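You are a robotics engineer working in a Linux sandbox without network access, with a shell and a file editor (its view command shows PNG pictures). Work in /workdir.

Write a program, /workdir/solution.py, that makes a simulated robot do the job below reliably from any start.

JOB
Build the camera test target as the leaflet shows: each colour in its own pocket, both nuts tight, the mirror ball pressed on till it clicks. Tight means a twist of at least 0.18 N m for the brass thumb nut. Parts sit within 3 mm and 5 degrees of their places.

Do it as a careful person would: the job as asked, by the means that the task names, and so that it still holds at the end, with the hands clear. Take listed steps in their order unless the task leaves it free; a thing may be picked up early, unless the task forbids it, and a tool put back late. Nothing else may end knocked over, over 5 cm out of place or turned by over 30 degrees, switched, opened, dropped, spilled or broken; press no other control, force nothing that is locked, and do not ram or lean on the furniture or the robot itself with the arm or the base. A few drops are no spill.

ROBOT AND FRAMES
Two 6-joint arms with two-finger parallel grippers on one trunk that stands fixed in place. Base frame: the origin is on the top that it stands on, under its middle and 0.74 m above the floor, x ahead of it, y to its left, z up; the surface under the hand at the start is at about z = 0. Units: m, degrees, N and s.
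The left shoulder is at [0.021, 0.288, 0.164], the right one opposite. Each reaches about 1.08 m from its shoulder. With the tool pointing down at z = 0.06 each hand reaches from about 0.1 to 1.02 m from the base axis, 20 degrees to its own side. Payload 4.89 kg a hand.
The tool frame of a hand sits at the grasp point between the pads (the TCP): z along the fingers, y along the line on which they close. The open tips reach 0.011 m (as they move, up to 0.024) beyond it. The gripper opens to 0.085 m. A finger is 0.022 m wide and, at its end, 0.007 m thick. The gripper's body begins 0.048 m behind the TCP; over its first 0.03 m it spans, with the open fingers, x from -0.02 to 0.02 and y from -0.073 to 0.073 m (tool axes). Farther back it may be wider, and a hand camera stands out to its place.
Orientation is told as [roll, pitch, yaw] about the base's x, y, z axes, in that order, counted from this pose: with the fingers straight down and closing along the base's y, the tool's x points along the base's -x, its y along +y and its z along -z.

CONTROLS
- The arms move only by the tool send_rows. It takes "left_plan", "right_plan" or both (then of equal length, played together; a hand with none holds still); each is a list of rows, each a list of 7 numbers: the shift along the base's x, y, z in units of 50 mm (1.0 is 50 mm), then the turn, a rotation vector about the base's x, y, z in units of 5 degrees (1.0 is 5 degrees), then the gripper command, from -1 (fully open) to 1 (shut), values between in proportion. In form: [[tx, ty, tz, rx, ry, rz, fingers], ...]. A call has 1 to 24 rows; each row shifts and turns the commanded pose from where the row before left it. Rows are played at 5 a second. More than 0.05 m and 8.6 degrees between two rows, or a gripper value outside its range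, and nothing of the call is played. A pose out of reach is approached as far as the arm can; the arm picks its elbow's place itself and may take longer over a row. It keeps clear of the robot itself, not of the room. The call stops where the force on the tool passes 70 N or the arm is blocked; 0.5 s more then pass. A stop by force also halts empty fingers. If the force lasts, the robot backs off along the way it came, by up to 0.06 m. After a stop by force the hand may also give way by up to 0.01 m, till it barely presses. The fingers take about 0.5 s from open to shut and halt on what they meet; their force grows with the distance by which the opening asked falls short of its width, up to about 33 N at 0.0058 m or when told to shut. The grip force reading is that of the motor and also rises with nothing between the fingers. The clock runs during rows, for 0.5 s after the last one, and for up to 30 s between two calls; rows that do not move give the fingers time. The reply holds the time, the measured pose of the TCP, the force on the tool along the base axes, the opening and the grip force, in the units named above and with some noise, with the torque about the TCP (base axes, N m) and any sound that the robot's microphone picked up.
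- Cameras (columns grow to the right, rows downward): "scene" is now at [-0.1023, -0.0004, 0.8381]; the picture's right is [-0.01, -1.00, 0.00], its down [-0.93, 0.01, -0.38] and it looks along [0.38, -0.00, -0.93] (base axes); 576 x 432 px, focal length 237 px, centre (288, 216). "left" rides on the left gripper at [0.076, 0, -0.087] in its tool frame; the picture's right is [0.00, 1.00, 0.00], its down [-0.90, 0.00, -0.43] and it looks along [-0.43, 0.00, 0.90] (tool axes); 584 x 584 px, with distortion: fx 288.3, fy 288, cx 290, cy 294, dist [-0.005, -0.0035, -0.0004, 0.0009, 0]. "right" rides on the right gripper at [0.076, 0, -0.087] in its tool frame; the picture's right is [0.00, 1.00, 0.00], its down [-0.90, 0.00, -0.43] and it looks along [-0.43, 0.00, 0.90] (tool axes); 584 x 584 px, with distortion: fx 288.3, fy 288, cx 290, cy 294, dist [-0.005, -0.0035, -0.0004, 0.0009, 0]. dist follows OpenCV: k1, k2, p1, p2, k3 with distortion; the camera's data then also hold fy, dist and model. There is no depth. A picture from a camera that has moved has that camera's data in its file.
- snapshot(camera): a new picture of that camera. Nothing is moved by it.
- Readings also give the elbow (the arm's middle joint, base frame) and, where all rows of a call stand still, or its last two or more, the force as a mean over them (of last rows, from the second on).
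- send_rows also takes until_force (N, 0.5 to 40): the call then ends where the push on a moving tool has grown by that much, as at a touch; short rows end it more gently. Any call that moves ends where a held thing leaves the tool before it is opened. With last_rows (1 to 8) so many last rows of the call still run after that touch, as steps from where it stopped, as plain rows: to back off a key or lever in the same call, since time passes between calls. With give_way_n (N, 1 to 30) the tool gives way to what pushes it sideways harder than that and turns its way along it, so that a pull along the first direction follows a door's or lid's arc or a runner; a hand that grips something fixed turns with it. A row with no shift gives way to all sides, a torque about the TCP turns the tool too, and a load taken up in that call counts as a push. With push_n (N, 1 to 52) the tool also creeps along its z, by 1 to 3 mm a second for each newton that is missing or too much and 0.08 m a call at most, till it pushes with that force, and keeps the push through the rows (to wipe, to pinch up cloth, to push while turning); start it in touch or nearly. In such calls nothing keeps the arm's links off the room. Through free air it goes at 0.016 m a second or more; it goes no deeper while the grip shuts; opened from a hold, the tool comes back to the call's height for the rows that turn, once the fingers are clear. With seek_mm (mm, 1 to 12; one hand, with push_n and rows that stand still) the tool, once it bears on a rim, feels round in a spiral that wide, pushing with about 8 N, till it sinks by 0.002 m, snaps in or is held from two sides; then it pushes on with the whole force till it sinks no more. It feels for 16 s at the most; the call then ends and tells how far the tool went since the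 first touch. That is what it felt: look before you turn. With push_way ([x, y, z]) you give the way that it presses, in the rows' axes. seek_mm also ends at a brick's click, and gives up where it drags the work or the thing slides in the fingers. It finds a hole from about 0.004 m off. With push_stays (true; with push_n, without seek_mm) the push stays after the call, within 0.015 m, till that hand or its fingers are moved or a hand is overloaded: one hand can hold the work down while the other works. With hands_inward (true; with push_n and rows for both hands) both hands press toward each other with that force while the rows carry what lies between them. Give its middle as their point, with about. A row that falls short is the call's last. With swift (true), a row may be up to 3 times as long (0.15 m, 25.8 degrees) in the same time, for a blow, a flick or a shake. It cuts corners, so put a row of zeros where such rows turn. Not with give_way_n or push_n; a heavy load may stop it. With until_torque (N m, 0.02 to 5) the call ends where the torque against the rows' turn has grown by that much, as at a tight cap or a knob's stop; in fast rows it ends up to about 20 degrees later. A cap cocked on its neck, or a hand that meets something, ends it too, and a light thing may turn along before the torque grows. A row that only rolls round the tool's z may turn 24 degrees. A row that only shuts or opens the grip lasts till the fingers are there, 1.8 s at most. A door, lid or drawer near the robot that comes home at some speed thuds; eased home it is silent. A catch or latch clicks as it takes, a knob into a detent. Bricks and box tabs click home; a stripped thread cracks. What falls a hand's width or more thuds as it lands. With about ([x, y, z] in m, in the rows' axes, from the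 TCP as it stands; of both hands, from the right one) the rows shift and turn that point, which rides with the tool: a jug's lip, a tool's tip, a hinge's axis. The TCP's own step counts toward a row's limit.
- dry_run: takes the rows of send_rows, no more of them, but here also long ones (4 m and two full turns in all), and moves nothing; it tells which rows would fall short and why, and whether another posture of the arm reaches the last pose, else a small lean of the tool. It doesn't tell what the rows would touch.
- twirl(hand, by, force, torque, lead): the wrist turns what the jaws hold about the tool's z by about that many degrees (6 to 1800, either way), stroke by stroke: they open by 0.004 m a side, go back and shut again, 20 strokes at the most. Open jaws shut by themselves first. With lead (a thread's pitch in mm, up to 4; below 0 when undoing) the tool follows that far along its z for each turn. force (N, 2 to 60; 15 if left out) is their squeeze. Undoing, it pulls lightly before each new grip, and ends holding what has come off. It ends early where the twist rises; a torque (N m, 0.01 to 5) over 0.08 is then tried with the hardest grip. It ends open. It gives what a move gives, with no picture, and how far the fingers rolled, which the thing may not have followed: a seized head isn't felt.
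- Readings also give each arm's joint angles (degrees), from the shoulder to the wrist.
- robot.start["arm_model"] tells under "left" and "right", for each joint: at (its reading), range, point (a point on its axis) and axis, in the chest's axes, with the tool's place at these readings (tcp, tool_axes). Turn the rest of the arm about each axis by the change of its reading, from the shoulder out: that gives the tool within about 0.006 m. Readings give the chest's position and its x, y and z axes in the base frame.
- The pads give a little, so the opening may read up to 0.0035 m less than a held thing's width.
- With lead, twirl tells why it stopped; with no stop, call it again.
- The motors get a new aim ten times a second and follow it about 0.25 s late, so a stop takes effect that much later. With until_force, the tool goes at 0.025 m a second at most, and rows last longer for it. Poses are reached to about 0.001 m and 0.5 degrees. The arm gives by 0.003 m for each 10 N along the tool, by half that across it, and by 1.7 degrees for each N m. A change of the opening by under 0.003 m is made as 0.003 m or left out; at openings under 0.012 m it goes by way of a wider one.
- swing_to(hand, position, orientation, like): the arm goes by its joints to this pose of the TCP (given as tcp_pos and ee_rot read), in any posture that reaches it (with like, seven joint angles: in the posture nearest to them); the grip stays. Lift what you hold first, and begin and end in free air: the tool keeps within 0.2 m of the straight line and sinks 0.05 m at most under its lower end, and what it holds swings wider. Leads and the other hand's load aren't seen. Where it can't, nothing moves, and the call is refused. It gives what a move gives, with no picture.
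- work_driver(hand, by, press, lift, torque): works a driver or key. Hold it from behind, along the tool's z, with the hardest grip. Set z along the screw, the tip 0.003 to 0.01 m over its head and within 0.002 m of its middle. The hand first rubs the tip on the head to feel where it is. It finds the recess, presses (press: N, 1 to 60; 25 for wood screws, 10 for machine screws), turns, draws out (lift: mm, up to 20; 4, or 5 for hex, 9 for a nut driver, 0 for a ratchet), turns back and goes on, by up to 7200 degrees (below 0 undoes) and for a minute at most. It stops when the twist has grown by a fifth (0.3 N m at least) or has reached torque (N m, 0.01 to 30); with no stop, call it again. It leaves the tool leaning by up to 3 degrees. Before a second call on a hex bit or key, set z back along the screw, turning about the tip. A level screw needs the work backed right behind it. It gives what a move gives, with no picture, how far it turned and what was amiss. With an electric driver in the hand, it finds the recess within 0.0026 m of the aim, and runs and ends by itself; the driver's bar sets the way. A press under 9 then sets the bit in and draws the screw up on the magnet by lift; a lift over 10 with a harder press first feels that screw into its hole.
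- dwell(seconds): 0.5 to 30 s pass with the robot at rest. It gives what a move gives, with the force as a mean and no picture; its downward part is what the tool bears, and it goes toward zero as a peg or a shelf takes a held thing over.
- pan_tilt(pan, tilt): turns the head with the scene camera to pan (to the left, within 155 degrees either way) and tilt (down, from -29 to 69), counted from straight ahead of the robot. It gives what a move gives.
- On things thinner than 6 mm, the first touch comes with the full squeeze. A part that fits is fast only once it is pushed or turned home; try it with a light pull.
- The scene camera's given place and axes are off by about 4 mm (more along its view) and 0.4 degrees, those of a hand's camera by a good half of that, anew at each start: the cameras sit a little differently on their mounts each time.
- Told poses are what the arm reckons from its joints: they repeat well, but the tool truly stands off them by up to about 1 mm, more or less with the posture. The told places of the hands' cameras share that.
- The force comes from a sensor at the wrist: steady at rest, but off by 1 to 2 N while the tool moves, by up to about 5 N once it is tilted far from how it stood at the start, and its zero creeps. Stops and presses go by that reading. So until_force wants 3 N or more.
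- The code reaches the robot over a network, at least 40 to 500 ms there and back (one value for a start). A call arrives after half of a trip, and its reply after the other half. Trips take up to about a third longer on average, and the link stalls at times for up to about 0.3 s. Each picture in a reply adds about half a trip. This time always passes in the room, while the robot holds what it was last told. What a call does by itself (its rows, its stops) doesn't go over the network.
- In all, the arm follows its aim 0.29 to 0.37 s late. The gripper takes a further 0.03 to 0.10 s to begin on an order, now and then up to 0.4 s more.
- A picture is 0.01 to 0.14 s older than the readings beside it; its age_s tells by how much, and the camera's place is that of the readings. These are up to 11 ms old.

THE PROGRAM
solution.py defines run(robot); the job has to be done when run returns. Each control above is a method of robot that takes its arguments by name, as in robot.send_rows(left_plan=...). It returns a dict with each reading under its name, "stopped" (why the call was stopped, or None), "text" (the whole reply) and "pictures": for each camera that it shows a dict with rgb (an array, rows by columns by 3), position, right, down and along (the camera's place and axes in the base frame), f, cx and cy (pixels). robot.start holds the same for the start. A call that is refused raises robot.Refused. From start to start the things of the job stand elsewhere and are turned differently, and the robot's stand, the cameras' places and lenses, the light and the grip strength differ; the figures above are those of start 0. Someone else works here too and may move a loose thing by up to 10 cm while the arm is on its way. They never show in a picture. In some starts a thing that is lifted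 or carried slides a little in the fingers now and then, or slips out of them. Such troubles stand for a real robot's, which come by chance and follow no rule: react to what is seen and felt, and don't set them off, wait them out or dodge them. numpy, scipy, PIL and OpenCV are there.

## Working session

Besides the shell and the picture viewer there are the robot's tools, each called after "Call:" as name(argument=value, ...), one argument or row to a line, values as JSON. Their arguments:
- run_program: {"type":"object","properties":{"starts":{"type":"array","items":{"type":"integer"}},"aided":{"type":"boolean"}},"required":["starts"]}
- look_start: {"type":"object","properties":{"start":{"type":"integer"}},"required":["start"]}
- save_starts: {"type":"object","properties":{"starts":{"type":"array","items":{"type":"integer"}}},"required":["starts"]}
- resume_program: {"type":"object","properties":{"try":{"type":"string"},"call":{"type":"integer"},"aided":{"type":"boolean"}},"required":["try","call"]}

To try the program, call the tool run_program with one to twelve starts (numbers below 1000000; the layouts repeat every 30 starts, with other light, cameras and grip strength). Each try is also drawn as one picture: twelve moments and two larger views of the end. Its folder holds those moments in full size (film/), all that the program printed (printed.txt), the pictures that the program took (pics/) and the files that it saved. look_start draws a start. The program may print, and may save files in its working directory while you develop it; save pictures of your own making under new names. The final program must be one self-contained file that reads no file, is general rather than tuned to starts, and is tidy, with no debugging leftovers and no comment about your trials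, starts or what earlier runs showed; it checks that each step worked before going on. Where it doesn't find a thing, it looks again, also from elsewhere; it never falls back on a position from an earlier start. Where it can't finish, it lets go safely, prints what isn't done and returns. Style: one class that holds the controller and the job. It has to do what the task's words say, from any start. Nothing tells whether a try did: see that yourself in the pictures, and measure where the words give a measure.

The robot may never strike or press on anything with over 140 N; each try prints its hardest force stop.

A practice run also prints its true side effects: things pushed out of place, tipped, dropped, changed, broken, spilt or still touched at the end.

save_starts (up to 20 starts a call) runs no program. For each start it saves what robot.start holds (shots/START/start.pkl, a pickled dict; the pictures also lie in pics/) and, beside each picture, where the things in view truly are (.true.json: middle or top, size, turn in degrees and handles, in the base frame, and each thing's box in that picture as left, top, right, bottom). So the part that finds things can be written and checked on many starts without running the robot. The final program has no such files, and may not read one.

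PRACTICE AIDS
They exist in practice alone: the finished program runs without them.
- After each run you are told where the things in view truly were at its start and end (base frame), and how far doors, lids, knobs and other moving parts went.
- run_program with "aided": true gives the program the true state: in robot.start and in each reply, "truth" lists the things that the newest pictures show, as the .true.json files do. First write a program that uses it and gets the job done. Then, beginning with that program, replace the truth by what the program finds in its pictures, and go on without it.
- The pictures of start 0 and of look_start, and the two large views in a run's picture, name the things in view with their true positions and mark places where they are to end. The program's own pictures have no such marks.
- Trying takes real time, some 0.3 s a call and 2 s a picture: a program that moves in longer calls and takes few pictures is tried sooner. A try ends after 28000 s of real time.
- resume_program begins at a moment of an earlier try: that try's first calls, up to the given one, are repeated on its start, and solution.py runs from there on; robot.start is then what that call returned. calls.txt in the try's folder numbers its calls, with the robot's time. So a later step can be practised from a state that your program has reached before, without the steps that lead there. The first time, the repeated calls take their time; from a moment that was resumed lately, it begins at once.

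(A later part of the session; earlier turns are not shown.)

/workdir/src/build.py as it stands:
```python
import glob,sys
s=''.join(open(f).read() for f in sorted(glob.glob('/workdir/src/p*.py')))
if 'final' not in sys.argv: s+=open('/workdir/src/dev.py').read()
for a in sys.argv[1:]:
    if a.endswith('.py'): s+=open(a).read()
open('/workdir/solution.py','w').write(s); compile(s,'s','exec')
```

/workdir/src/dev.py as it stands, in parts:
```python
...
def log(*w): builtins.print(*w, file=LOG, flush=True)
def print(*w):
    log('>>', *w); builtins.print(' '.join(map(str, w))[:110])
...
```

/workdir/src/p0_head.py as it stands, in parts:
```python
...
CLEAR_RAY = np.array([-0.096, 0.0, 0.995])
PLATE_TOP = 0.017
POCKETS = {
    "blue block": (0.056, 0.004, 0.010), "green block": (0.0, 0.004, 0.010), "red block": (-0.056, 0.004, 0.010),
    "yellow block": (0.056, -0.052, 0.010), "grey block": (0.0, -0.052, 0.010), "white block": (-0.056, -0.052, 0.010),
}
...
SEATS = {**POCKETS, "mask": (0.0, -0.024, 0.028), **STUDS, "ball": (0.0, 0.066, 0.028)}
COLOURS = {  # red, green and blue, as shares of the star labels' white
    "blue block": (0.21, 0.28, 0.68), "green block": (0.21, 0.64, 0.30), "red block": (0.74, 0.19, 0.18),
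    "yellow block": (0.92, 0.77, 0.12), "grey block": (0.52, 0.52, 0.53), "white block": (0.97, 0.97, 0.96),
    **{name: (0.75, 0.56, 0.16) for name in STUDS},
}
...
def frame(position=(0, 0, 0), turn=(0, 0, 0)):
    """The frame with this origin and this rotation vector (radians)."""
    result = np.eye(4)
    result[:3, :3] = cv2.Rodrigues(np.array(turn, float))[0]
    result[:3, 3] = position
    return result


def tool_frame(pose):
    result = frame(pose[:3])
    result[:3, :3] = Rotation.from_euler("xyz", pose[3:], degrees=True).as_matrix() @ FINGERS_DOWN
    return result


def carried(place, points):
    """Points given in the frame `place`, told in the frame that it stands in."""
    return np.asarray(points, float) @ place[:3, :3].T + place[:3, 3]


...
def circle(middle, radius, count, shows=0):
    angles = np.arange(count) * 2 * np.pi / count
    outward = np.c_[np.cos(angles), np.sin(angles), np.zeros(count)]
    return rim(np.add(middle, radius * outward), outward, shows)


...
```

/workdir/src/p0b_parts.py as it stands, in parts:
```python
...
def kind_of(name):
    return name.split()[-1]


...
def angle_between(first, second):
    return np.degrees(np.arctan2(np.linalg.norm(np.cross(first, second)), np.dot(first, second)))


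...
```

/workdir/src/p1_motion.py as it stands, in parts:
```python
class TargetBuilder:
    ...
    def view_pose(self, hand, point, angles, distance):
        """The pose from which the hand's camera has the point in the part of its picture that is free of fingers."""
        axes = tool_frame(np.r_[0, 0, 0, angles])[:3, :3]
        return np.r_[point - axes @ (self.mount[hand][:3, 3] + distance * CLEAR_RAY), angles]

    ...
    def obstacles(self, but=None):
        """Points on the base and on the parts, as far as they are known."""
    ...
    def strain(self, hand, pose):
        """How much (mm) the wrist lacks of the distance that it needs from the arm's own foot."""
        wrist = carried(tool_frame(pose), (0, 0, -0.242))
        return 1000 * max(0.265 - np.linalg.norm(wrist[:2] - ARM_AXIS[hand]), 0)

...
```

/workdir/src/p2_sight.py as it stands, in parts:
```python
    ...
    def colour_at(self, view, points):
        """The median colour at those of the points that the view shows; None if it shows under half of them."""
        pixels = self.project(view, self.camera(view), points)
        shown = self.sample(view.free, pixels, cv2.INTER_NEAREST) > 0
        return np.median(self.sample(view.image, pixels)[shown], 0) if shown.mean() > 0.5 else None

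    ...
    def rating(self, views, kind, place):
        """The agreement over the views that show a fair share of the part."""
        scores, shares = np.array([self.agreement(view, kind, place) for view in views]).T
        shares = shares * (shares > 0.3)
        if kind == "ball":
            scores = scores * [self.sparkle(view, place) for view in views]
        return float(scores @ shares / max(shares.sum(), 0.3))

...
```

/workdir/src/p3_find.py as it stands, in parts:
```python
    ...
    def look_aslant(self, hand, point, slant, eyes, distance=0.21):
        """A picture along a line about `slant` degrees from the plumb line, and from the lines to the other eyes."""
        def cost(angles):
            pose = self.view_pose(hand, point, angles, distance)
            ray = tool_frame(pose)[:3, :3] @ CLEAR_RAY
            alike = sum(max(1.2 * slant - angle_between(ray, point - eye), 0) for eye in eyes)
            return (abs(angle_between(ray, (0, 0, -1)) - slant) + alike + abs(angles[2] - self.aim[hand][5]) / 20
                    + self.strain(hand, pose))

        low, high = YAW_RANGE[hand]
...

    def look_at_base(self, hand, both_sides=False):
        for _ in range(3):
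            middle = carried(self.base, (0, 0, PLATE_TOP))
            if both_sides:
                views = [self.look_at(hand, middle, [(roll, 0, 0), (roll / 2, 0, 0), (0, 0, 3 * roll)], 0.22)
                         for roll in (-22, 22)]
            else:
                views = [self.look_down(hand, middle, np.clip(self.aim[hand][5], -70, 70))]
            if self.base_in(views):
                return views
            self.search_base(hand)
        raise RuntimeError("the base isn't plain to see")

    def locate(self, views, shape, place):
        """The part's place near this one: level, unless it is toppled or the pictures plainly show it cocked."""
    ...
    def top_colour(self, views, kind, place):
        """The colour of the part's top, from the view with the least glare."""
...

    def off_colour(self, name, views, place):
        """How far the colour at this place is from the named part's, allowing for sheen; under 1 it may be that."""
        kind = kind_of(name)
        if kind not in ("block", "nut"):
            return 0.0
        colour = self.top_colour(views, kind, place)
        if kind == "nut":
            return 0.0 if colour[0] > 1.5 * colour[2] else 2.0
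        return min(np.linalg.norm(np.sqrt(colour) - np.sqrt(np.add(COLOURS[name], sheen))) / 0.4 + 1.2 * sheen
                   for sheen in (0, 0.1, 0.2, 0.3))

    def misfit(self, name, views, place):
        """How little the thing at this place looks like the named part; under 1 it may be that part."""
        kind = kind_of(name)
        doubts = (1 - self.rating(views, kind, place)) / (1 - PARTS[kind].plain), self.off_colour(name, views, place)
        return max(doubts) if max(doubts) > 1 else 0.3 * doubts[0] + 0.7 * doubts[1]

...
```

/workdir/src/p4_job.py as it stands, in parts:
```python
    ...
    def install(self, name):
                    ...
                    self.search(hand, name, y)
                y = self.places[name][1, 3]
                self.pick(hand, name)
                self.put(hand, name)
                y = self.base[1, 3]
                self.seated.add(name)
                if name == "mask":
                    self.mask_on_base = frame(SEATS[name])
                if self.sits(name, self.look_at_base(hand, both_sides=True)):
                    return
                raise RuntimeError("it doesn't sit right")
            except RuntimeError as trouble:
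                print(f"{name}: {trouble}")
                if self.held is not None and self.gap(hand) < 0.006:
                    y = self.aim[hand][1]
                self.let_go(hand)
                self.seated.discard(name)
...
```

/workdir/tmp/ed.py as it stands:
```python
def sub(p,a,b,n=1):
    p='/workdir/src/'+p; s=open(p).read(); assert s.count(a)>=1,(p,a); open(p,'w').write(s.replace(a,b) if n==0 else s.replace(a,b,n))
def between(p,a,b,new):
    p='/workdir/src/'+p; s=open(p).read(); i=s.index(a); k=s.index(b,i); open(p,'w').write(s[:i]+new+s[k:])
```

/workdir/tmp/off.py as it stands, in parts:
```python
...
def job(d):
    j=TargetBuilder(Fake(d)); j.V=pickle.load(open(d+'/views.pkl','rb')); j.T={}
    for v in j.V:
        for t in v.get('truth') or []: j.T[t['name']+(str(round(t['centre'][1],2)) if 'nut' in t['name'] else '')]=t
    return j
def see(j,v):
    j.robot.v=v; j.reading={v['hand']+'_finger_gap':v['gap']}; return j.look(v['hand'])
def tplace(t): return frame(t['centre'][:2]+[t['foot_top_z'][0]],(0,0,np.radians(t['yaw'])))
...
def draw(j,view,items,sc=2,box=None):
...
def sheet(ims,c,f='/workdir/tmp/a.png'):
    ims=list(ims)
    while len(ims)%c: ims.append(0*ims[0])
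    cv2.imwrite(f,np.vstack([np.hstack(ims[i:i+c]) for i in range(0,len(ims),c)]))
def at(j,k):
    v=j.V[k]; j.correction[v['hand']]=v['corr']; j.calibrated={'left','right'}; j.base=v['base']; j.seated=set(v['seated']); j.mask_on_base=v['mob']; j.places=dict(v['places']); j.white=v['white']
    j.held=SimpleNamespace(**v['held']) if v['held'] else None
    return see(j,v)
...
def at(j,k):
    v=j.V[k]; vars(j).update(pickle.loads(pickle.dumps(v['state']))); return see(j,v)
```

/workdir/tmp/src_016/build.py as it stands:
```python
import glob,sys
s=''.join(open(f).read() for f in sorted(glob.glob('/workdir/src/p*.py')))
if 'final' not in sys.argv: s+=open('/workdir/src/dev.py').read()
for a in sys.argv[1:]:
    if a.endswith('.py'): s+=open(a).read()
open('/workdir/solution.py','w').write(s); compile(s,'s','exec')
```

View /workdir/tmp/a.png

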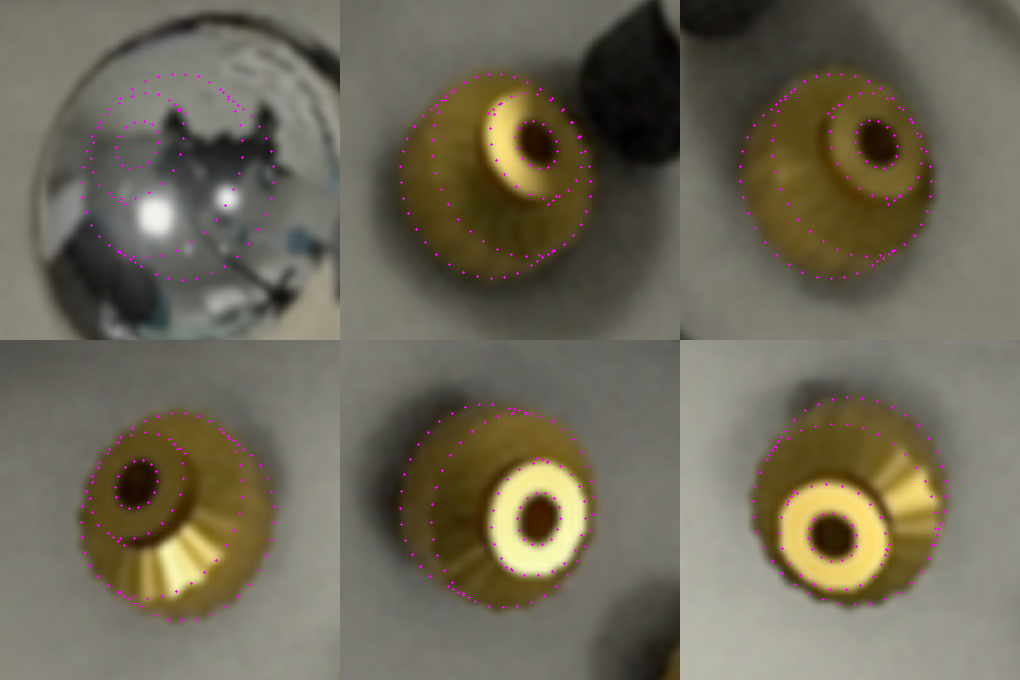

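```bash
cd /workdir
python3 - <<'E'
exec(open('/workdir/tmp/ed.py').read())
sub('p3_find.py','''        def cost(angles):
            pose = self.view_pose(hand, point, angles, distance)
            ray = tool_frame(pose)[:3, :3] @ CLEAR_RAY
            alike = sum(max(1.2 * slant - angle_between(ray, point - eye), 0) for eye in eyes)
            return (abs(angle_between(ray, (0, 0, -1)) - slant) + alike + abs(angles[2] - self.aim[hand][5]) / 20
                    + self.strain(hand, pose))
''','''        others = self.obstacles() - point
        others = others[(others[:, 2] > 0) & (np.linalg.norm(others[:, :2], axis=1) > 0.027)]

        def cost(angles):
            pose = self.view_pose(hand, point, angles, distance)
            ray = tool_frame(pose)[:3, :3] @ CLEAR_RAY
            alike = sum(max(1.2 * slant - angle_between(ray, point - eye), 0) for eye in eyes)
            hidden = 2000 * max(0.018 - np.linalg.norm(np.cross(others, ray), axis=1).min(initial=1), 0)
            return (abs(angle_between(ray, (0, 0, -1)) - slant) + alike + hidden + self.strain(hand, pose)
                    + abs(angles[2] - self.aim[hand][5]) / 20)
''')
E
python3 src/build.py
```

```text
(no output)
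```

Call:
run_program(
  starts=[2,3,4,5,6,7],
  aided=true,
)

```text
start 2: the program ran to its end; ended at 435 s after 464 calls; force stops 0; side effects: none; picture: runs/018_start2/film.png
truly, at the start (base frame, m): target base middle [0.226, -0.058, 0.02], turned 167.0 degrees; green block middle [0.299, -0.416, 0.013], turned -84.0 degrees; blue block middle [0.204, -0.272, 0.013], turned -84.0 degrees; white block middle [0.291, -0.34, 0.013], turned -84.0 degrees; yellow block middle [0.284, -0.265, 0.013], turned -84.0 degrees; window mask middle [0.28, 0.21, 0.025], turned -99.0 degrees; brass thumb nut middle [0.19, 0.3, 0.012], turned -99.0 degrees; brass thumb nut middle [0.18, 0.231, 0.012], turned -99.0 degrees; mirror ball middle [0.164, 0.157, 0.035], turned -99.0 degrees; target leaflet middle [0.521, -0.055, 0.133], turned -80.0 degrees; yellow t-shirt middle [0.518, -0.47, 0.036], its own corners (two of the hem, then the upper outer ends) [[0.439, -0.475, 0.005], [0.511, -0.467, 0.005], [0.567, -0.569, 0.005], [0.463, -0.394, 0.005]], the middle of its top edge [0.602, -0.493, 0.009], 20% lying open; blue washing tub middle [0.515, -0.48, 0.043], turned -90.0 degrees; mask tray middle [0.242, 0.216, 0.008], turned -99.0 degrees; block tray middle [0.252, -0.344, 0.006], turned -84.0 degrees
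truly, at the end (base frame, m): target base middle [0.226, -0.058, 0.02], turned 167.0 degrees; red block middle [0.28, -0.074, 0.019], turned -102.0 degrees; green block middle [0.225, -0.061, 0.019], turned -103.0 degrees; blue block middle [0.17, -0.05, 0.019], turned -103.0 degrees; white block middle [0.291, -0.34, 0.013], turned -84.0 degrees; grey block middle [0.219, -0.424, 0.013], turned -84.0 degrees; yellow block middle [0.182, 0.005, 0.019], turned -103.0 degrees; window mask middle [0.28, 0.21, 0.025], turned -99.0 degrees; brass thumb nut middle [0.19, 0.3, 0.012], turned -99.0 degrees; brass thumb nut middle [0.18, 0.231, 0.012], turned -99.0 degrees; mirror ball middle [0.164, 0.157, 0.035], turned -99.0 degrees; folded blue t-shirt middle [0.535, 0.386, 0.031], turned -89.0 degrees; yellow t-shirt middle [0.518, -0.47, 0.036], its own corners (two of the hem, then the upper outer ends) [[0.439, -0.475, 0.005], [0.511, -0.467, 0.005], [0.567, -0.569, 0.005], [0.463, -0.394, 0.005]], the middle of its top edge [0.602, -0.493, 0.009], 20% lying open; blue washing tub middle [0.515, -0.48, 0.043], turned -90.0 degrees; folded red t-shirt middle [0.545, 0.39, 0.01], turned -91.0 degrees; block tray middle [0.252, -0.344, 0.006], turned -84.0 degrees
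grey block: it isn't where it was
grey block: it isn't where it was
grey block: it isn't where it was
grey block: it isn't where it was
grey block: it isn't where it was
grey block: it isn't where it was
grey block: it isn't where it was
grey block: it isn't where it was
Stopped: the grey block isn't in its place. Not done: the pockets filled, the mask laid on, both nuts tight, t

start 3: the program ran to its end; ended at 1039 s after 796 calls; force stops 0; side effects: none; picture: runs/018_start3/film.png
truly, at the start (base frame, m): target base middle [0.284, -0.03, 0.02], turned -165.0 degrees; red block middle [0.268, -0.318, 0.013], turned -85.0 degrees; green block middle [0.354, -0.386, 0.013], turned -85.0 degrees; blue block middle [0.26, -0.242, 0.013], turned -85.0 degrees; white block middle [0.324, -0.323, 0.013], turned -177.0 degrees; grey block middle [0.275, -0.394, 0.013], turned -85.0 degrees; yellow block middle [0.34, -0.235, 0.013], turned -85.0 degrees; window mask middle [0.341, 0.265, 0.025], turned -89.0 degrees; brass thumb nut middle [0.237, 0.338, 0.012], turned -89.0 degrees; mirror ball middle [0.236, 0.193, 0.035], turned -89.0 degrees; target leaflet middle [0.591, 0.037, 0.133], turned -89.0 degrees; yellow t-shirt middle [0.568, -0.42, 0.036], its own corners (two of the hem, then the upper outer ends) [[0.489, -0.425, 0.005], [0.561, -0.417, 0.005], [0.617, -0.519, 0.005], [0.513, -0.344, 0.005]], the middle of its top edge [0.652, -0.443, 0.009], 20% lying open; blue washing tub middle [0.565, -0.43, 0.043], turned -90.0 degrees; block tray middle [0.307, -0.314, 0.006], turned -85.0 degrees; mask tray middle [0.303, 0.264, 0.008], turned -89.0 degrees; folded blue t-shirt middle [0.585, 0.436, 0.031], turned -89.0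 degrees
truly, at the end (base frame, m): target base middle [0.282, -0.029, 0.02], turned -165.0 degrees; red block middle [0.338, -0.018, 0.019], turned -75.0 degrees; green block middle [0.284, -0.032, 0.019], turned -75.0 degrees; blue block middle [0.23, -0.048, 0.019], turned -75.0 degrees; white block middle [0.324, 0.036, 0.019], turned -165.0 degrees; grey block middle [0.27, 0.021, 0.019], turned -75.0 degrees; yellow block middle [0.215, 0.007, 0.019], turned -75.0 degrees; window mask middle [0.277, -0.005, 0.038], turned 15.0 degrees; brass thumb nut middle [0.377, 0.02, 0.041], turned 150.0 degrees; mirror ball middle [0.236, 0.193, 0.035], turned -89.0 degrees; yellow t-shirt middle [0.568, -0.42, 0.036], its own corners (two of the hem, then the upper outer ends) [[0.489, -0.425, 0.005], [0.561, -0.417, 0.005], [0.617, -0.519, 0.005], [0.513, -0.344, 0.005]], the middle of its top edge [0.652, -0.443, 0.009], 20% lying open; blue washing tub middle [0.565, -0.43, 0.043], turned -90.0 degrees; folded blue t-shirt middle [0.585, 0.436, 0.031], turned -89.0 degrees; block tray middle [0.307, -0.314, 0.006], turned -85.0 degrees; mask tray middle [0.303, 0.264, 0.008], turned -89.0 degrees; folded red t-shirt middle [0.595, 0.44, 0.01], turned -91.0 degrees
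second nut: it doesn't sit right
second nut: it doesn't sit right
second nut: it doesn't sit right
second nut: it doesn't sit right
second nut: it doesn't sit right
second nut: it doesn't sit right
second nut: it doesn't sit right
second nut: it doesn't sit right
Stopped: the second nut isn't in its place. Not done: both nuts tight, the mirror ball pressed on.

start 4: the program ran to its end; ended at 951 s after 856 calls; force stops 0; side effects: none; picture: runs/018_start4/film.png
truly, at the start (base frame, m): target base middle [0.319, -0.068, 0.02], turned -171.0 degrees; red block middle [0.251, -0.366, 0.013], turned -85.0 degrees; green block middle [0.306, -0.419, 0.013], turned -90.0 degrees; blue block middle [0.226, -0.267, 0.013], turned -90.0 degrees; white block middle [0.306, -0.343, 0.013], turned -90.0 degrees; grey block middle [0.226, -0.419, 0.013], turned -90.0 degrees; yellow block middle [0.306, -0.267, 0.013], turned -90.0 degrees; window mask middle [0.349, 0.214, 0.025], turned -91.0 degrees; brass thumb nut middle [0.248, 0.29, 0.012], turned -91.0 degrees; brass thumb nut middle [0.247, 0.22, 0.012], turned -91.0 degrees; mirror ball middle [0.242, 0.145, 0.035], turned -91.0 degrees; target leaflet middle [0.581, -0.019, 0.133], turned -93.0 degrees; yellow t-shirt middle [0.568, -0.47, 0.036], its own corners (two of the hem, then the upper outer ends) [[0.489, -0.475, 0.005], [0.561, -0.467, 0.005], [0.617, -0.569, 0.005], [0.513, -0.394, 0.005]], the middle of its top edge [0.652, -0.493, 0.009], 20% lying open; blue washing tub middle [0.565, -0.48, 0.043], turned -90.0 degrees; mask tray middle [0.311, 0.214, 0.008], turned -91.0 degrees; folded blue t-shirt middle [0.585, 0.386, 0.031], turned -89.0 degrees
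truly, at the end (base frame, m): target base middle [0.314, -0.068, 0.02], turned -171.0 degrees; red block middle [0.37, -0.063, 0.019], turned -81.0 degrees; green block middle [0.315, -0.071, 0.019], turned -81.0 degrees; blue block middle [0.259, -0.08, 0.019], turned -81.0 degrees; white block middle [0.361, -0.008, 0.019], turned -81.0 degrees; grey block middle [0.306, -0.016, 0.019], turned -81.0 degrees; yellow block middle [0.25, -0.025, 0.019], turned -81.0 degrees; window mask middle [0.309, -0.044, 0.038], turned 9.0 degrees; brass thumb nut middle [0.207, -0.061, 0.046], turned -83.0 degrees; brass thumb nut middle [0.413, -0.028, 0.041], turned 150.0 degrees; mirror ball middle [0.242, 0.145, 0.035], turned -91.0 degrees; folded blue t-shirt middle [0.585, 0.386, 0.031], turned -89.0 degrees; yellow t-shirt middle [0.568, -0.47, 0.036], its own corners (two of the hem, then the upper outer ends) [[0.489, -0.475, 0.005], [0.561, -0.467, 0.005], [0.617, -0.569, 0.005], [0.513, -0.394, 0.005]], the middle of its top edge [0.652, -0.493, 0.009], 20% lying open; blue washing tub middle [0.565, -0.48, 0.043], turned -90.0 degrees; block tray middle [0.266, -0.343, 0.006], turned -90.0 degrees; folded red t-shirt middle [0.595, 0.39, 0.01], turned -91.0 degrees
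red block: it isn't where it was
second nut: it doesn't sit right
second nut: it doesn't sit right
second nut: it doesn't sit right
second nut: it doesn't sit right
second nut: it doesn't sit right
second nut: it doesn't sit right
second nut: it doesn't sit right
second nut: it doesn't sit right
Stopped: the second nut isn't in its place. Not done: both nuts tight, the mirror ball pressed on.

start 5: the program ran to its end; ended at 818 s after 707 calls; force stops 0; side effects: none; picture: runs/018_start5/film.png
truly, at the start (base frame, m): target base middle [0.272, 0.027, 0.02], turned -10.0 degrees; red block middle [0.202, -0.234, 0.013], turned -96.0 degrees; green block middle [0.273, -0.318, 0.013], turned -96.0 degrees; blue block middle [0.21, -0.158, 0.013], turned -96.0 degrees; white block middle [0.281, -0.242, 0.013], turned -96.0 degrees; grey block middle [0.193, -0.309, 0.013], turned -96.0 degrees; yellow block middle [0.29, -0.167, 0.013], turned -96.0 degrees; window mask middle [0.301, 0.285, 0.025], turned 86.0 degrees; brass thumb nut middle [0.196, 0.39, 0.012], turned -90.0 degrees; brass thumb nut middle [0.196, 0.32, 0.012], turned -90.0 degrees; mirror ball middle [0.192, 0.245, 0.035], turned -90.0 degrees; target leaflet middle [0.547, 0.016, 0.133], turned -92.0 degrees; yellow t-shirt middle [0.518, -0.371, 0.036], its own corners (two of the hem, then the upper outer ends) [[0.439, -0.375, 0.005], [0.511, -0.367, 0.005], [0.567, -0.469, 0.005], [0.463, -0.294, 0.005]], the middle of its top edge [0.602, -0.394, 0.009], 20% lying open; blue washing tub middle [0.515, -0.38, 0.043], turned -90.0 degrees; block tray middle [0.241, -0.238, 0.006], turned -96.0 degrees; folded blue t-shirt middle [0.535, 0.485, 0.031],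 turned -89.0 degrees
truly, at the end (base frame, m): target base middle [0.27, 0.028, 0.02], turned -11.0 degrees; red block middle [0.217, 0.042, 0.019], turned -101.0 degrees; green block middle [0.272, 0.032, 0.019], turned -101.0 degrees; blue block middle [0.326, 0.022, 0.019], turned -101.0 degrees; white block middle [0.206, -0.013, 0.019], turned -101.0 degrees; grey block middle [0.261, -0.024, 0.019], turned -101.0 degrees; yellow block middle [0.316, -0.033, 0.019], turned -100.0 degrees; window mask middle [0.267, 0.004, 0.038], turned 169.0 degrees; brass thumb nut middle [0.164, 0.024, 0.046], turned -83.0 degrees; brass thumb nut middle [0.196, 0.32, 0.012], turned -90.0 degrees; mirror ball middle [0.192, 0.245, 0.035], turned -90.0 degrees; yellow t-shirt middle [0.518, -0.371, 0.036], its own corners (two of the hem, then the upper outer ends) [[0.439, -0.375, 0.005], [0.511, -0.367, 0.005], [0.567, -0.469, 0.005], [0.463, -0.294, 0.005]], the middle of its top edge [0.602, -0.394, 0.009], 20% lying open; blue washing tub middle [0.515, -0.38, 0.043], turned -90.0 degrees; folded blue t-shirt middle [0.535, 0.485, 0.031], turned -89.0 degrees; folded red t-shirt middle [0.545, 0.489, 0.01], turned -91.0 degrees; mask tray middle [0.26, 0.315, 0.008], turned -90.0 degrees
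first nut: it isn't where it was
first nut: it doesn't sit right
first nut: it doesn't sit right
first nut: it doesn't sit right
first nut: it doesn't sit right
first nut: it doesn't sit right
first nut: it doesn't sit right
first nut: it doesn't sit right
Stopped: the first nut isn't in its place. Not done: both nuts tight, the mirror ball pressed on.

start 6: the program ran to its end; ended at 1034 s after 697 calls; force stops 0; side effects: none; picture: runs/018_start6/film.png
truly, at the start (base frame, m): target base middle [0.305, -0.014, 0.02], turned -95.0 degrees; red block middle [0.26, -0.314, 0.013], turned -91.0 degrees; green block middle [0.338, -0.392, 0.013], turned -91.0 degrees; blue block middle [0.261, -0.238, 0.013], turned -91.0 degrees; white block middle [0.349, -0.324, 0.013], turned -96.0 degrees; grey block middle [0.258, -0.39, 0.013], turned -91.0 degrees; yellow block middle [0.341, -0.24, 0.013], turned -91.0 degrees; window mask middle [0.348, 0.265, 0.025], turned -90.0 degrees; brass thumb nut middle [0.246, 0.34, 0.012], turned -90.0 degrees; brass thumb nut middle [0.246, 0.27, 0.012], turned -90.0 degrees; mirror ball middle [0.242, 0.195, 0.035], turned -90.0 degrees; target leaflet middle [0.581, 0.033, 0.133], turned -91.0 degrees; yellow t-shirt middle [0.568, -0.42, 0.036], its own corners (two of the hem, then the upper outer ends) [[0.489, -0.425, 0.005], [0.561, -0.417, 0.005], [0.617, -0.519, 0.005], [0.513, -0.344, 0.005]], the middle of its top edge [0.652, -0.443, 0.009], 20% lying open; blue washing tub middle [0.565, -0.43, 0.043], turned -90.0 degrees; mask tray middle [0.31, 0.265, 0.008], turned -90.0 degrees; block tray middle [0.3, -0.315, 0.006], turned -91.0 degrees
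truly, at the end (base frame, m): target base middle [0.305, -0.013, 0.02], turned -95.0 degrees; red block middle [0.314, 0.043, 0.019], turned -95.0 degrees; green block middle [0.308, -0.013, 0.019], turned -95.0 degrees; blue block middle [0.304, -0.069, 0.019], turned -95.0 degrees; white block middle [0.258, 0.048, 0.019], turned -95.0 degrees; grey block middle [0.253, -0.008, 0.019], turned -95.0 degrees; yellow block middle [0.248, -0.064, 0.019], turned -95.0 degrees; window mask middle [0.281, -0.01, 0.038], turned -96.0 degrees; brass thumb nut middle [0.291, 0.093, 0.04], turned 98.0 degrees; brass thumb nut middle [0.272, -0.114, 0.04], turned -153.0 degrees; mirror ball middle [0.371, -0.019, 0.059], turned -105.0 degrees; yellow t-shirt middle [0.568, -0.42, 0.036], its own corners (two of the hem, then the upper outer ends) [[0.489, -0.425, 0.005], [0.561, -0.417, 0.005], [0.617, -0.519, 0.005], [0.513, -0.344, 0.005]], the middle of its top edge [0.652, -0.443, 0.009], 20% lying open; blue washing tub middle [0.565, -0.43, 0.043], turned -90.0 degrees; folded blue t-shirt middle [0.585, 0.436, 0.031], turned -89.0 degrees; block tray middle [0.3, -0.315, 0.006], turned -91.0 degrees; mask tray middle [0.31, 0.265, 0.008], turned -90.0 degrees
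first nut: the hand stopped on its way (stopped in row 6 (left hand): the held thing left the tool; the comman
The camera test target is built.

start 7: the program ran to its end; ended at 487 s after 423 calls; force stops 0; side effects: none; picture: runs/018_start7/film.png
truly, at the start (base frame, m): target base middle [0.232, 0.027, 0.02], turned -93.0 degrees; red block middle [0.21, -0.271, 0.013], turned -179.0 degrees; green block middle [0.282, -0.329, 0.013], turned -84.0 degrees; blue block middle [0.187, -0.186, 0.013], turned -84.0 degrees; white block middle [0.266, -0.247, 0.013], turned 95.0 degrees; grey block middle [0.203, -0.337, 0.013], turned -84.0 degrees; yellow block middle [0.267, -0.178, 0.013], turned -84.0 degrees; window mask middle [0.298, 0.315, 0.025], turned -90.0 degrees; brass thumb nut middle [0.196, 0.39, 0.012], turned -90.0 degrees; brass thumb nut middle [0.196, 0.32, 0.012], turned -90.0 degrees; mirror ball middle [0.192, 0.245, 0.035], turned -90.0 degrees; target leaflet middle [0.546, 0.067, 0.133], turned -84.0 degrees; yellow t-shirt middle [0.518, -0.371, 0.036], its own corners (two of the hem, then the upper outer ends) [[0.439, -0.375, 0.005], [0.511, -0.367, 0.005], [0.567, -0.469, 0.005], [0.463, -0.294, 0.005]], the middle of its top edge [0.602, -0.394, 0.009], 20% lying open; blue washing tub middle [0.515, -0.38, 0.043], turned -90.0 degrees; folded blue t-shirt middle [0.535, 0.485, 0.031], turned -89.0 degrees; mask tray middle [0.26, 0.315, 0.008], turned -90.0 degrees
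truly, at the end (base frame, m): target base middle [0.232, 0.027, 0.02], turned -93.0 degrees; red block middle [0.24, 0.083, 0.019], turned 177.0 degrees; green block middle [0.236, 0.026, 0.019], turned -94.0 degrees; blue block middle [0.233, -0.03, 0.019], turned -93.0 degrees; white block middle [0.266, -0.247, 0.013], turned 95.0 degrees; grey block middle [0.203, -0.337, 0.013], turned -84.0 degrees; yellow block middle [0.177, -0.026, 0.019], turned -94.0 degrees; window mask middle [0.298, 0.315, 0.025], turned -90.0 degrees; brass thumb nut middle [0.196, 0.39, 0.012], turned -90.0 degrees; brass thumb nut middle [0.196, 0.32, 0.012], turned -90.0 degrees; mirror ball middle [0.192, 0.245, 0.035], turned -90.0 degrees; yellow t-shirt middle [0.518, -0.371, 0.036], its own corners (two of the hem, then the upper outer ends) [[0.439, -0.375, 0.005], [0.511, -0.367, 0.005], [0.567, -0.469, 0.005], [0.463, -0.294, 0.005]], the middle of its top edge [0.602, -0.394, 0.009], 20% lying open; blue washing tub middle [0.515, -0.38, 0.043], turned -90.0 degrees; folded blue t-shirt middle [0.535, 0.485, 0.031], turned -89.0 degrees; folded red t-shirt middle [0.545, 0.489, 0.01], turned -91.0 degrees; mask tray middle [0.26, 0.315, 0.008], turned -90.0 degrees
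grey block: it isn't where it was
grey block: it isn't where it was
grey block: it isn't where it was
grey block: it isn't where it was
grey block: it isn't where it was
grey block: it isn't where it was
grey block: it isn't where it was
grey block: it isn't where it was
Stopped: the grey block isn't in its place. Not done: the pockets filled, the mask laid on, both nuts tight, t
```

```bash
cd /workdir; for s in 2 7; do grep -n -m3 -A3 -B1 "^>> grey" runs/018_start$s/log.txt | cut -c1-170 | head -9; done; for s in 3 4 5 6; do echo == $s; grep "sits .* nut\|sits ball\|sits mask" runs/018_start$s/log.txt | head -5| cut -c1-170; done
```

```text
34-   [195 202s v43]   sits yellow block True [ 0.8 -0.3 -0.5 -0.2 -0.2  0.3] r0.88 T(182 5 f10 y-103 t0)
35:>> grey block: it isn't where it was
36-   [214 218s v47] found {'white': [291, -340, 3, 6], 'grey': [219, -423, 2, 5]}
37-   [231 233s v50] rests [(0.64, 3), (0.64, 3), (0.63, 3), (0.63, 3)]
38-   [231 233s v50] spot [ 219.1 -423.3   11. ] 0.74 [ 219.5 -423.3    3.7    5.3    0.2] az 8 T(219 -424 f4 y-84 t0)
39:>> grey block: it isn't where it was
40-   [250 249s v54] found {'white': [291, -340, 4, 6], 'grey': [219, -423, 3, 5]}
41-   [267 264s v57] rests [(0.63, 2), (0.63, 0), (0.62, 4), (0.62, 0)]
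42-   [267 264s v57] spot [ 219.3 -423.    12. ] 0.69 [ 219.  -423.5    3.4    5.1    1.8] az 3 T(219 -424 f4 y-84 t0)
34-   [197 228s v43]   sits yellow block True [ 0.  -0.1 -0.3 -0.2 -0.1 -0.9] r0.85 T(177 -26 f10 y-94 t0)
35:>> grey block: it isn't where it was
36-   [215 248s v47] found {'white': [265, -247, 3, 5], 'grey': [201, -337, 3, 6]}
37-   [227 264s v50] rests [(0.75, 1), (0.74, 2), (0.74, 1), (0.74, 1)]
38-   [227 264s v50] spot [ 201.4 -337.    12.4] 0.38 [ 202.2 -336.8    3.    96.     1.3] az 76 T(203 -337 f4 y-84 t0)
39:>> grey block: it isn't where it was
40-   [245 282s v54] found {'white': [265, -247, 4, 5], 'grey': [201, -337, 3, 6]}
41-   [257 298s v57] rests [(0.74, 2), (0.74, 1), (0.74, 1), (0.74, 1)]
42-   [257 298s v57] spot [ 201.5 -336.9   12.5] 0.39 [ 202.  -336.9    3.2    6.1    0.9] az 49 T(203 -337 f4 y-84 t0)
== 3
   [300 376s v66]   sits mask True [ 0.1 -0.2  0.4 -0.  -0.  -0.1] r0.88 T(277 -7 f28 y15 t0)
   [333 419s v73]   sits first nut True [-0.   0.6 -0.  -0.2  0.2  0. ] r0.69 T(378 20 f38 y-104 t0)
   [419 561s v80]   sits second nut False [0. 0. 0. 0. 0. 0.] r0.00 T(378 20 f33 y150 t0)
   [472 628s v92]   sits second nut False [ 0. -0.  0.  0.  0.  0.] r0.00 T(378 21 f33 y150 t0)
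   [525 694s v104]   sits second nut False [0. 0. 0. 0. 0. 0.] r0.00 T(377 20 f33 y150 t0)
== 4
   [350 367s v74]   sits mask True [ 0.1 -0.1 -0.2 -0.1  0.   0.1] r0.85 T(314 -45 f28 y10 t0)
   [383 404s v81]   sits first nut True [ 0.   0.1 -0.4  0.1  0.3 -0. ] r0.68 T(417 -28 f38 y-105 t0)
   [469 533s v88]   sits second nut False [0. 0. 0. 0. 0. 0.] r0.00 T(417 -28 f33 y151 t0)
   [532 605s v103]   sits second nut False [0. 0. 0. 0. 0. 0.] r0.00 T(413 -28 f33 y151 t0)
   [585 662s v115]   sits second nut False [-0. -0.  0.  0.  0.  0.] r0.00 T(413 -28 f33 y151 t0)
== 5
   [314 352s v67]   sits mask True [ 0.1 -0.3 -0.  -0.1  0.  -0. ] r0.88 T(267 3 f28 y170 t0)
   [383 435s v81]   sits first nut False [0. 0. 0. 0. 0. 0.] r0.00 T(165 22 f38 y-84 t0)
   [436 497s v93]   sits first nut False [0. 0. 0. 0. 0. 0.] r0.00 T(164 23 f38 y-83 t0)
   [489 559s v105]   sits first nut False [0. 0. 0. 0. 0. 0.] r0.00 T(164 24 f38 y-83 t0)
   [542 621s v117]   sits first nut False [0. 0. 0. 0. 0. 0.] r0.00 T(164 23 f38 y-83 t0)
== 6
   [302 398s v66]   sits mask True [-0.3  0.3  0.6 -0.  -0.   0.1] r0.84 T(282 -11 f28 y-95 t0)
   [373 494s v82]   sits first nut True [-0.2 -0.6 -0.7 -0.   0.9  0. ] r0.64 T(289 92 f38 y-128 t0)
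   [459 650s v89]   sits second nut True [ 0.8 -0.5  0.1 -0.4 -1.  -0. ] r0.68 T(272 -115 f38 y-106 t0)
   [695 1029s v101]   sits ball True [-0.2  0.4  0.8 -0.2 -0.6  0. ] r0.58 T(371 -19 f28 y-105 t0)
```

```bash
cd /workdir; cat > tmp/t13.py <<'E'
exec(open('/workdir/tmp/off.py').read())
TargetBuilder.note=lambda s,*w: print(*w)
ims=[]
for d,ks in (('runs/018_start2',(44,45)),('runs/018_start7',(44,45))):
    j=job(d); V=[at(j,k) for k in ks]
    p=j.locate(V,'block',j.places['grey block'])
    print([round(j.rating([v],'block',p),2) for v in V], j.off_colour('grey block',V,p),[j.top_colour([v],'block',p) for v in V])
    ims+=[draw(j,v,[('block',p)],1,None)[::,::] for v in V]
j=job('runs/018_start3'); V=[at(j,k) for k in (79,80)]
ims+=[draw(j,v,[('nut',j.base@frame(SEATS['second nut']))],1) for v in V]
sheet([cv2.resize(i,None,fx=.75,fy=.75,interpolation=cv2.INTER_AREA) for i in ims],3)
E
python3 tmp/t13.py
```

```text
[0.77, 0.78] 1.2387041742732379 [array([0.34, 0.34, 0.35], dtype=float32), array([0.19, 0.2 , 0.19], dtype=float32)]
[0.72, 0.9] 1.1046735505785052 [array([0.22, 0.22, 0.21], dtype=float32), array([0.28, 0.28, 0.28], dtype=float32)]
```

View /workdir/tmp/a.png

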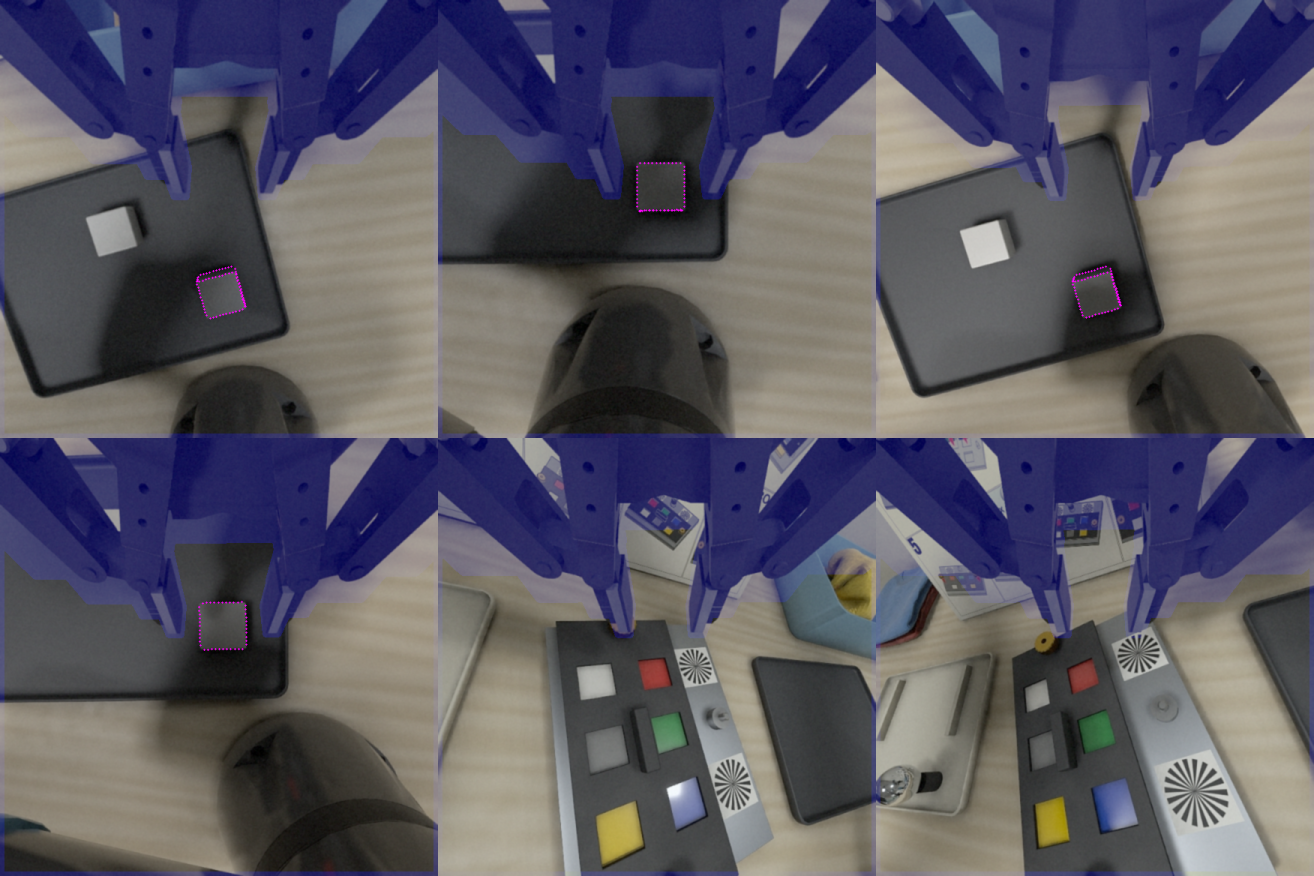

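```bash
cd /workdir; cat > tmp/t14.py <<'E'
exec(open('/workdir/tmp/off.py').read())
for d in sorted(glob.glob('runs/01[678]_start*')):
    j=job(d); out={'grey block':[], 'white block':[]}
    for k,v in enumerate(j.V):
        if not v.get('truth') or v['hand'] not in v['white'] or v['mob'] is not None: continue
        view=None
        for t in v['truth']:
            if t['name'] in out:
                if view is None:
                    j.correction[v['hand']]=v['corr']; j.white=v['white']; j.calibrated={'left','right'}; view=see(j,v)
                p=tplace(t); c=j.colour_at(view,carried(p,circle((0,0,.018),.011,12)[:,:3]))
                if c is not None and v['hand']=='right':
                    z=t['foot_top_z'][0]
                    out[t['name']].append(('' if z<.006 else 'p' if z<.012 else 'h')+'%d'%(100*(c/j.white[v['hand']]).mean()))
    print(d[5:], 'G',' '.join(out['grey block'][:2]),'|',' '.join(out['grey block'][2:][-12:])); print('           W',' '.join(out['white block'][:2]),'|',' '.join(out['white block'][2:][-12:]))
E
python3 tmp/t14.py
```

```text
016_start0 G 65 49 | p58 p64 p52 p50 p87 p65 p92 p61 p58 p57 p57 p62
           W 114 90 | p86 p95 p96 p105 p82 p60 p71 p69 p96 p91 p93 p99
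016_start1 G 59 65 | 39 25 h30 h40 h48 p45 p66 p47 p46 p65 p48 p71
           W 110 89 | 98 67 102 80 98 87 h83 h70 p96 p100 p98 p108
016_start2 G 48 73 | 74 50 53 32 76 49 51 32 76 51 52 33
           W 94 89 | 87 99 78 80 91 96 75 79 90 101 76 80
016_start3 G 51 71 | 37 h34 h41 p51 p53 p51 p56 p52 p51 p56 p49 p61
           W 98 100 | 106 100 101 74 108 54 h56 h65 p95 p105 p92 p114
017_start1 G 59 65 | 45 55 68 52 56 52
           W 109 89 | 87 92 98 89 86
017_start3 G 51 71 | 46 57 71 60 58 48
           W 98 100 | 92 95 116 98 93
017_start5 G 63 41 | 58
           W 100 87 | 101
017_start7 G 62 45 | 48 54 65 49 54 56
           W 108 89 | 87 81 117 92 110 103 75
018_start2 G 48 72 | 51 37 31 18 19 73 46 58 36 34 17 18
           W 95 89 | 89 102 75 17 98 97 90 91 84 17 103 95
018_start3 G 51 71 | 46 49 37 h34 h40 p51 p52 p52 p47 p59 p51 p56
           W 98 99 | 103 114 109 78 95 85 h76 h67 p88 p110 p96 p105
018_start4 G 56 99 | 25 9 h14 h44 h46 p47 p54 p44 p47 p61 p44 p56
           W 106 104 | 107 94 105 84 85 80 h81 h64 p92 p115 p87 p106
018_start5 G 63 42 | 39 35 h38 h52 h51 p47 p46 p30 p43 p47 p49 p47
           W 102 89 | 102 94 112 91 87 95 h91 h66 p82 p115 p91 p117
018_start6 G 58 73 | 40 36 30 h29 h41 p44 p65 p46 p43 p63 p47 p63
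           W 107 97 | 95 102 99 72 75 84 h77 h71 p89 p104 p96 p105
018_start7 G 62 45 | 52 52 45 20 27 46 60 60 49 49 16 25
           W 109 89 | 88 103 86 117 105 112 92 106 96 111 116 98
```

```bash
cd /workdir; python3 - <<'E'
exec(open('/workdir/tmp/ed.py').read())
between('p3_find.py','    def off_colour(','    def misfit(','''    def off_colour(self, name, views, place):
        """How far the colour at this place is from the named part's, allowing for sheen and shade; under 1 it may be that."""
        kind = kind_of(name)
        if kind not in ("block", "nut"):
            return 0.0
        colour = self.top_colour(views, kind, place) + 0.001
        if kind == "nut":
            return 0.0 if colour[0] > 1.5 * colour[2] else 2.0
        sheens = np.arange(0, 0.35, 0.05)
        models = np.add(COLOURS[name], sheens[:, None])
        shades = np.minimum(colour.sum() / models.sum(1), 1)
        distances = np.linalg.norm(np.sqrt(colour / shades[:, None]) - np.sqrt(models), axis=1)
        return (distances / 0.35 + 1.2 * sheens - 0.3 * np.log(shades)).min()

''')
sub('p3_find.py','''    def look_at_base(self, hand, both_sides=False):
        for _ in range(3):
            middle = carried(self.base, (0, 0, PLATE_TOP))
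''','''    def look_at_base(self, hand, both_sides=False, toward=(0, 0)):
        """Pictures of the base, aimed half way from its middle toward the given point of it."""
        for _ in range(3):
            middle = carried(self.base, (toward[0] / 2, toward[1] / 2, PLATE_TOP))
''')
sub('p4_job.py','self.look_at_base(hand, both_sides=True)):','self.look_at_base(hand, both_sides=True, toward=SEATS[name])):')
E
cat > tmp/t14.py <<'E'
exec(open('/workdir/tmp/off.py').read())
own={n:[] for n in POCKETS}; other={n:[] for n in POCKETS}
for d in sorted(glob.glob('runs/01[678]_start*')):
    j=job(d); prev=None
    for k,v in enumerate(j.V):
        if not v.get('truth') or v['hand']!='right' or 'right' not in v['white'] or v['mob'] is not None: continue
        j.correction[v['hand']]=v['corr']; j.white=v['white']; j.calibrated={'left','right'}; view=see(j,v)
        if prev is not None:
          for t in v['truth']:
            if t['name'] in own and t['foot_top_z'][0]<.012 and t['tilt']<3 and any(u['name']==t['name'] and np.allclose(u['centre'],t['centre'],atol=.001) for u in prev[1]):
                p=tplace(t); V=[view,prev[0]]
                if min(j.rating([w],'sunk block',p) for w in V)>.35:
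                    own[t['name']].append(j.off_colour(t['name'],V,p)); other[t['name']].append([j.off_colour(n,V,p) for n in POCKETS])
        prev=view,v['truth']
for n in own: print(n,len(own[n]),np.percentile(own[n],[50,90,99,100]),'others min',np.min(other[n],0),'med',np.median(other[n],0))
E
python3 tmp/t14.py
```

```text
blue block 187 [0.22 0.34 0.54 0.56] others min [0.02 0.93 1.36 2.09 0.64 1.03] med [0.22 1.19 1.76 2.49 1.02 1.58]
green block 182 [0.1  0.24 0.51 0.56] others min [1.02 0.02 1.28 1.47 0.53 0.82] med [1.14 0.1  1.59 1.66 0.95 1.41]
red block 221 [0.2  0.45 2.4  2.79] others min [1.23 1.13 0.02 1.1  0.62 0.91] med [1.64 1.57 0.2  1.25 1.24 1.81]
yellow block 201 [0.17 0.4  0.63 0.63] others min [1.49 0.97 0.78 0.01 0.84 0.94] med [2.11 1.5  1.21 0.17 1.31 1.72]
grey block 263 [0.08 0.35 0.4  1.89] others min [0.78 0.71 1.02 1.35 0.01 0.13] med [0.82 0.78 1.05 1.45 0.08 0.26]
white block 248 [0.06 0.13 0.19 0.23] others min [0.88 0.79 1.01 1.28 0.06 0.  ] med [1.17 1.12 1.33 1.33 0.47 0.06]
```

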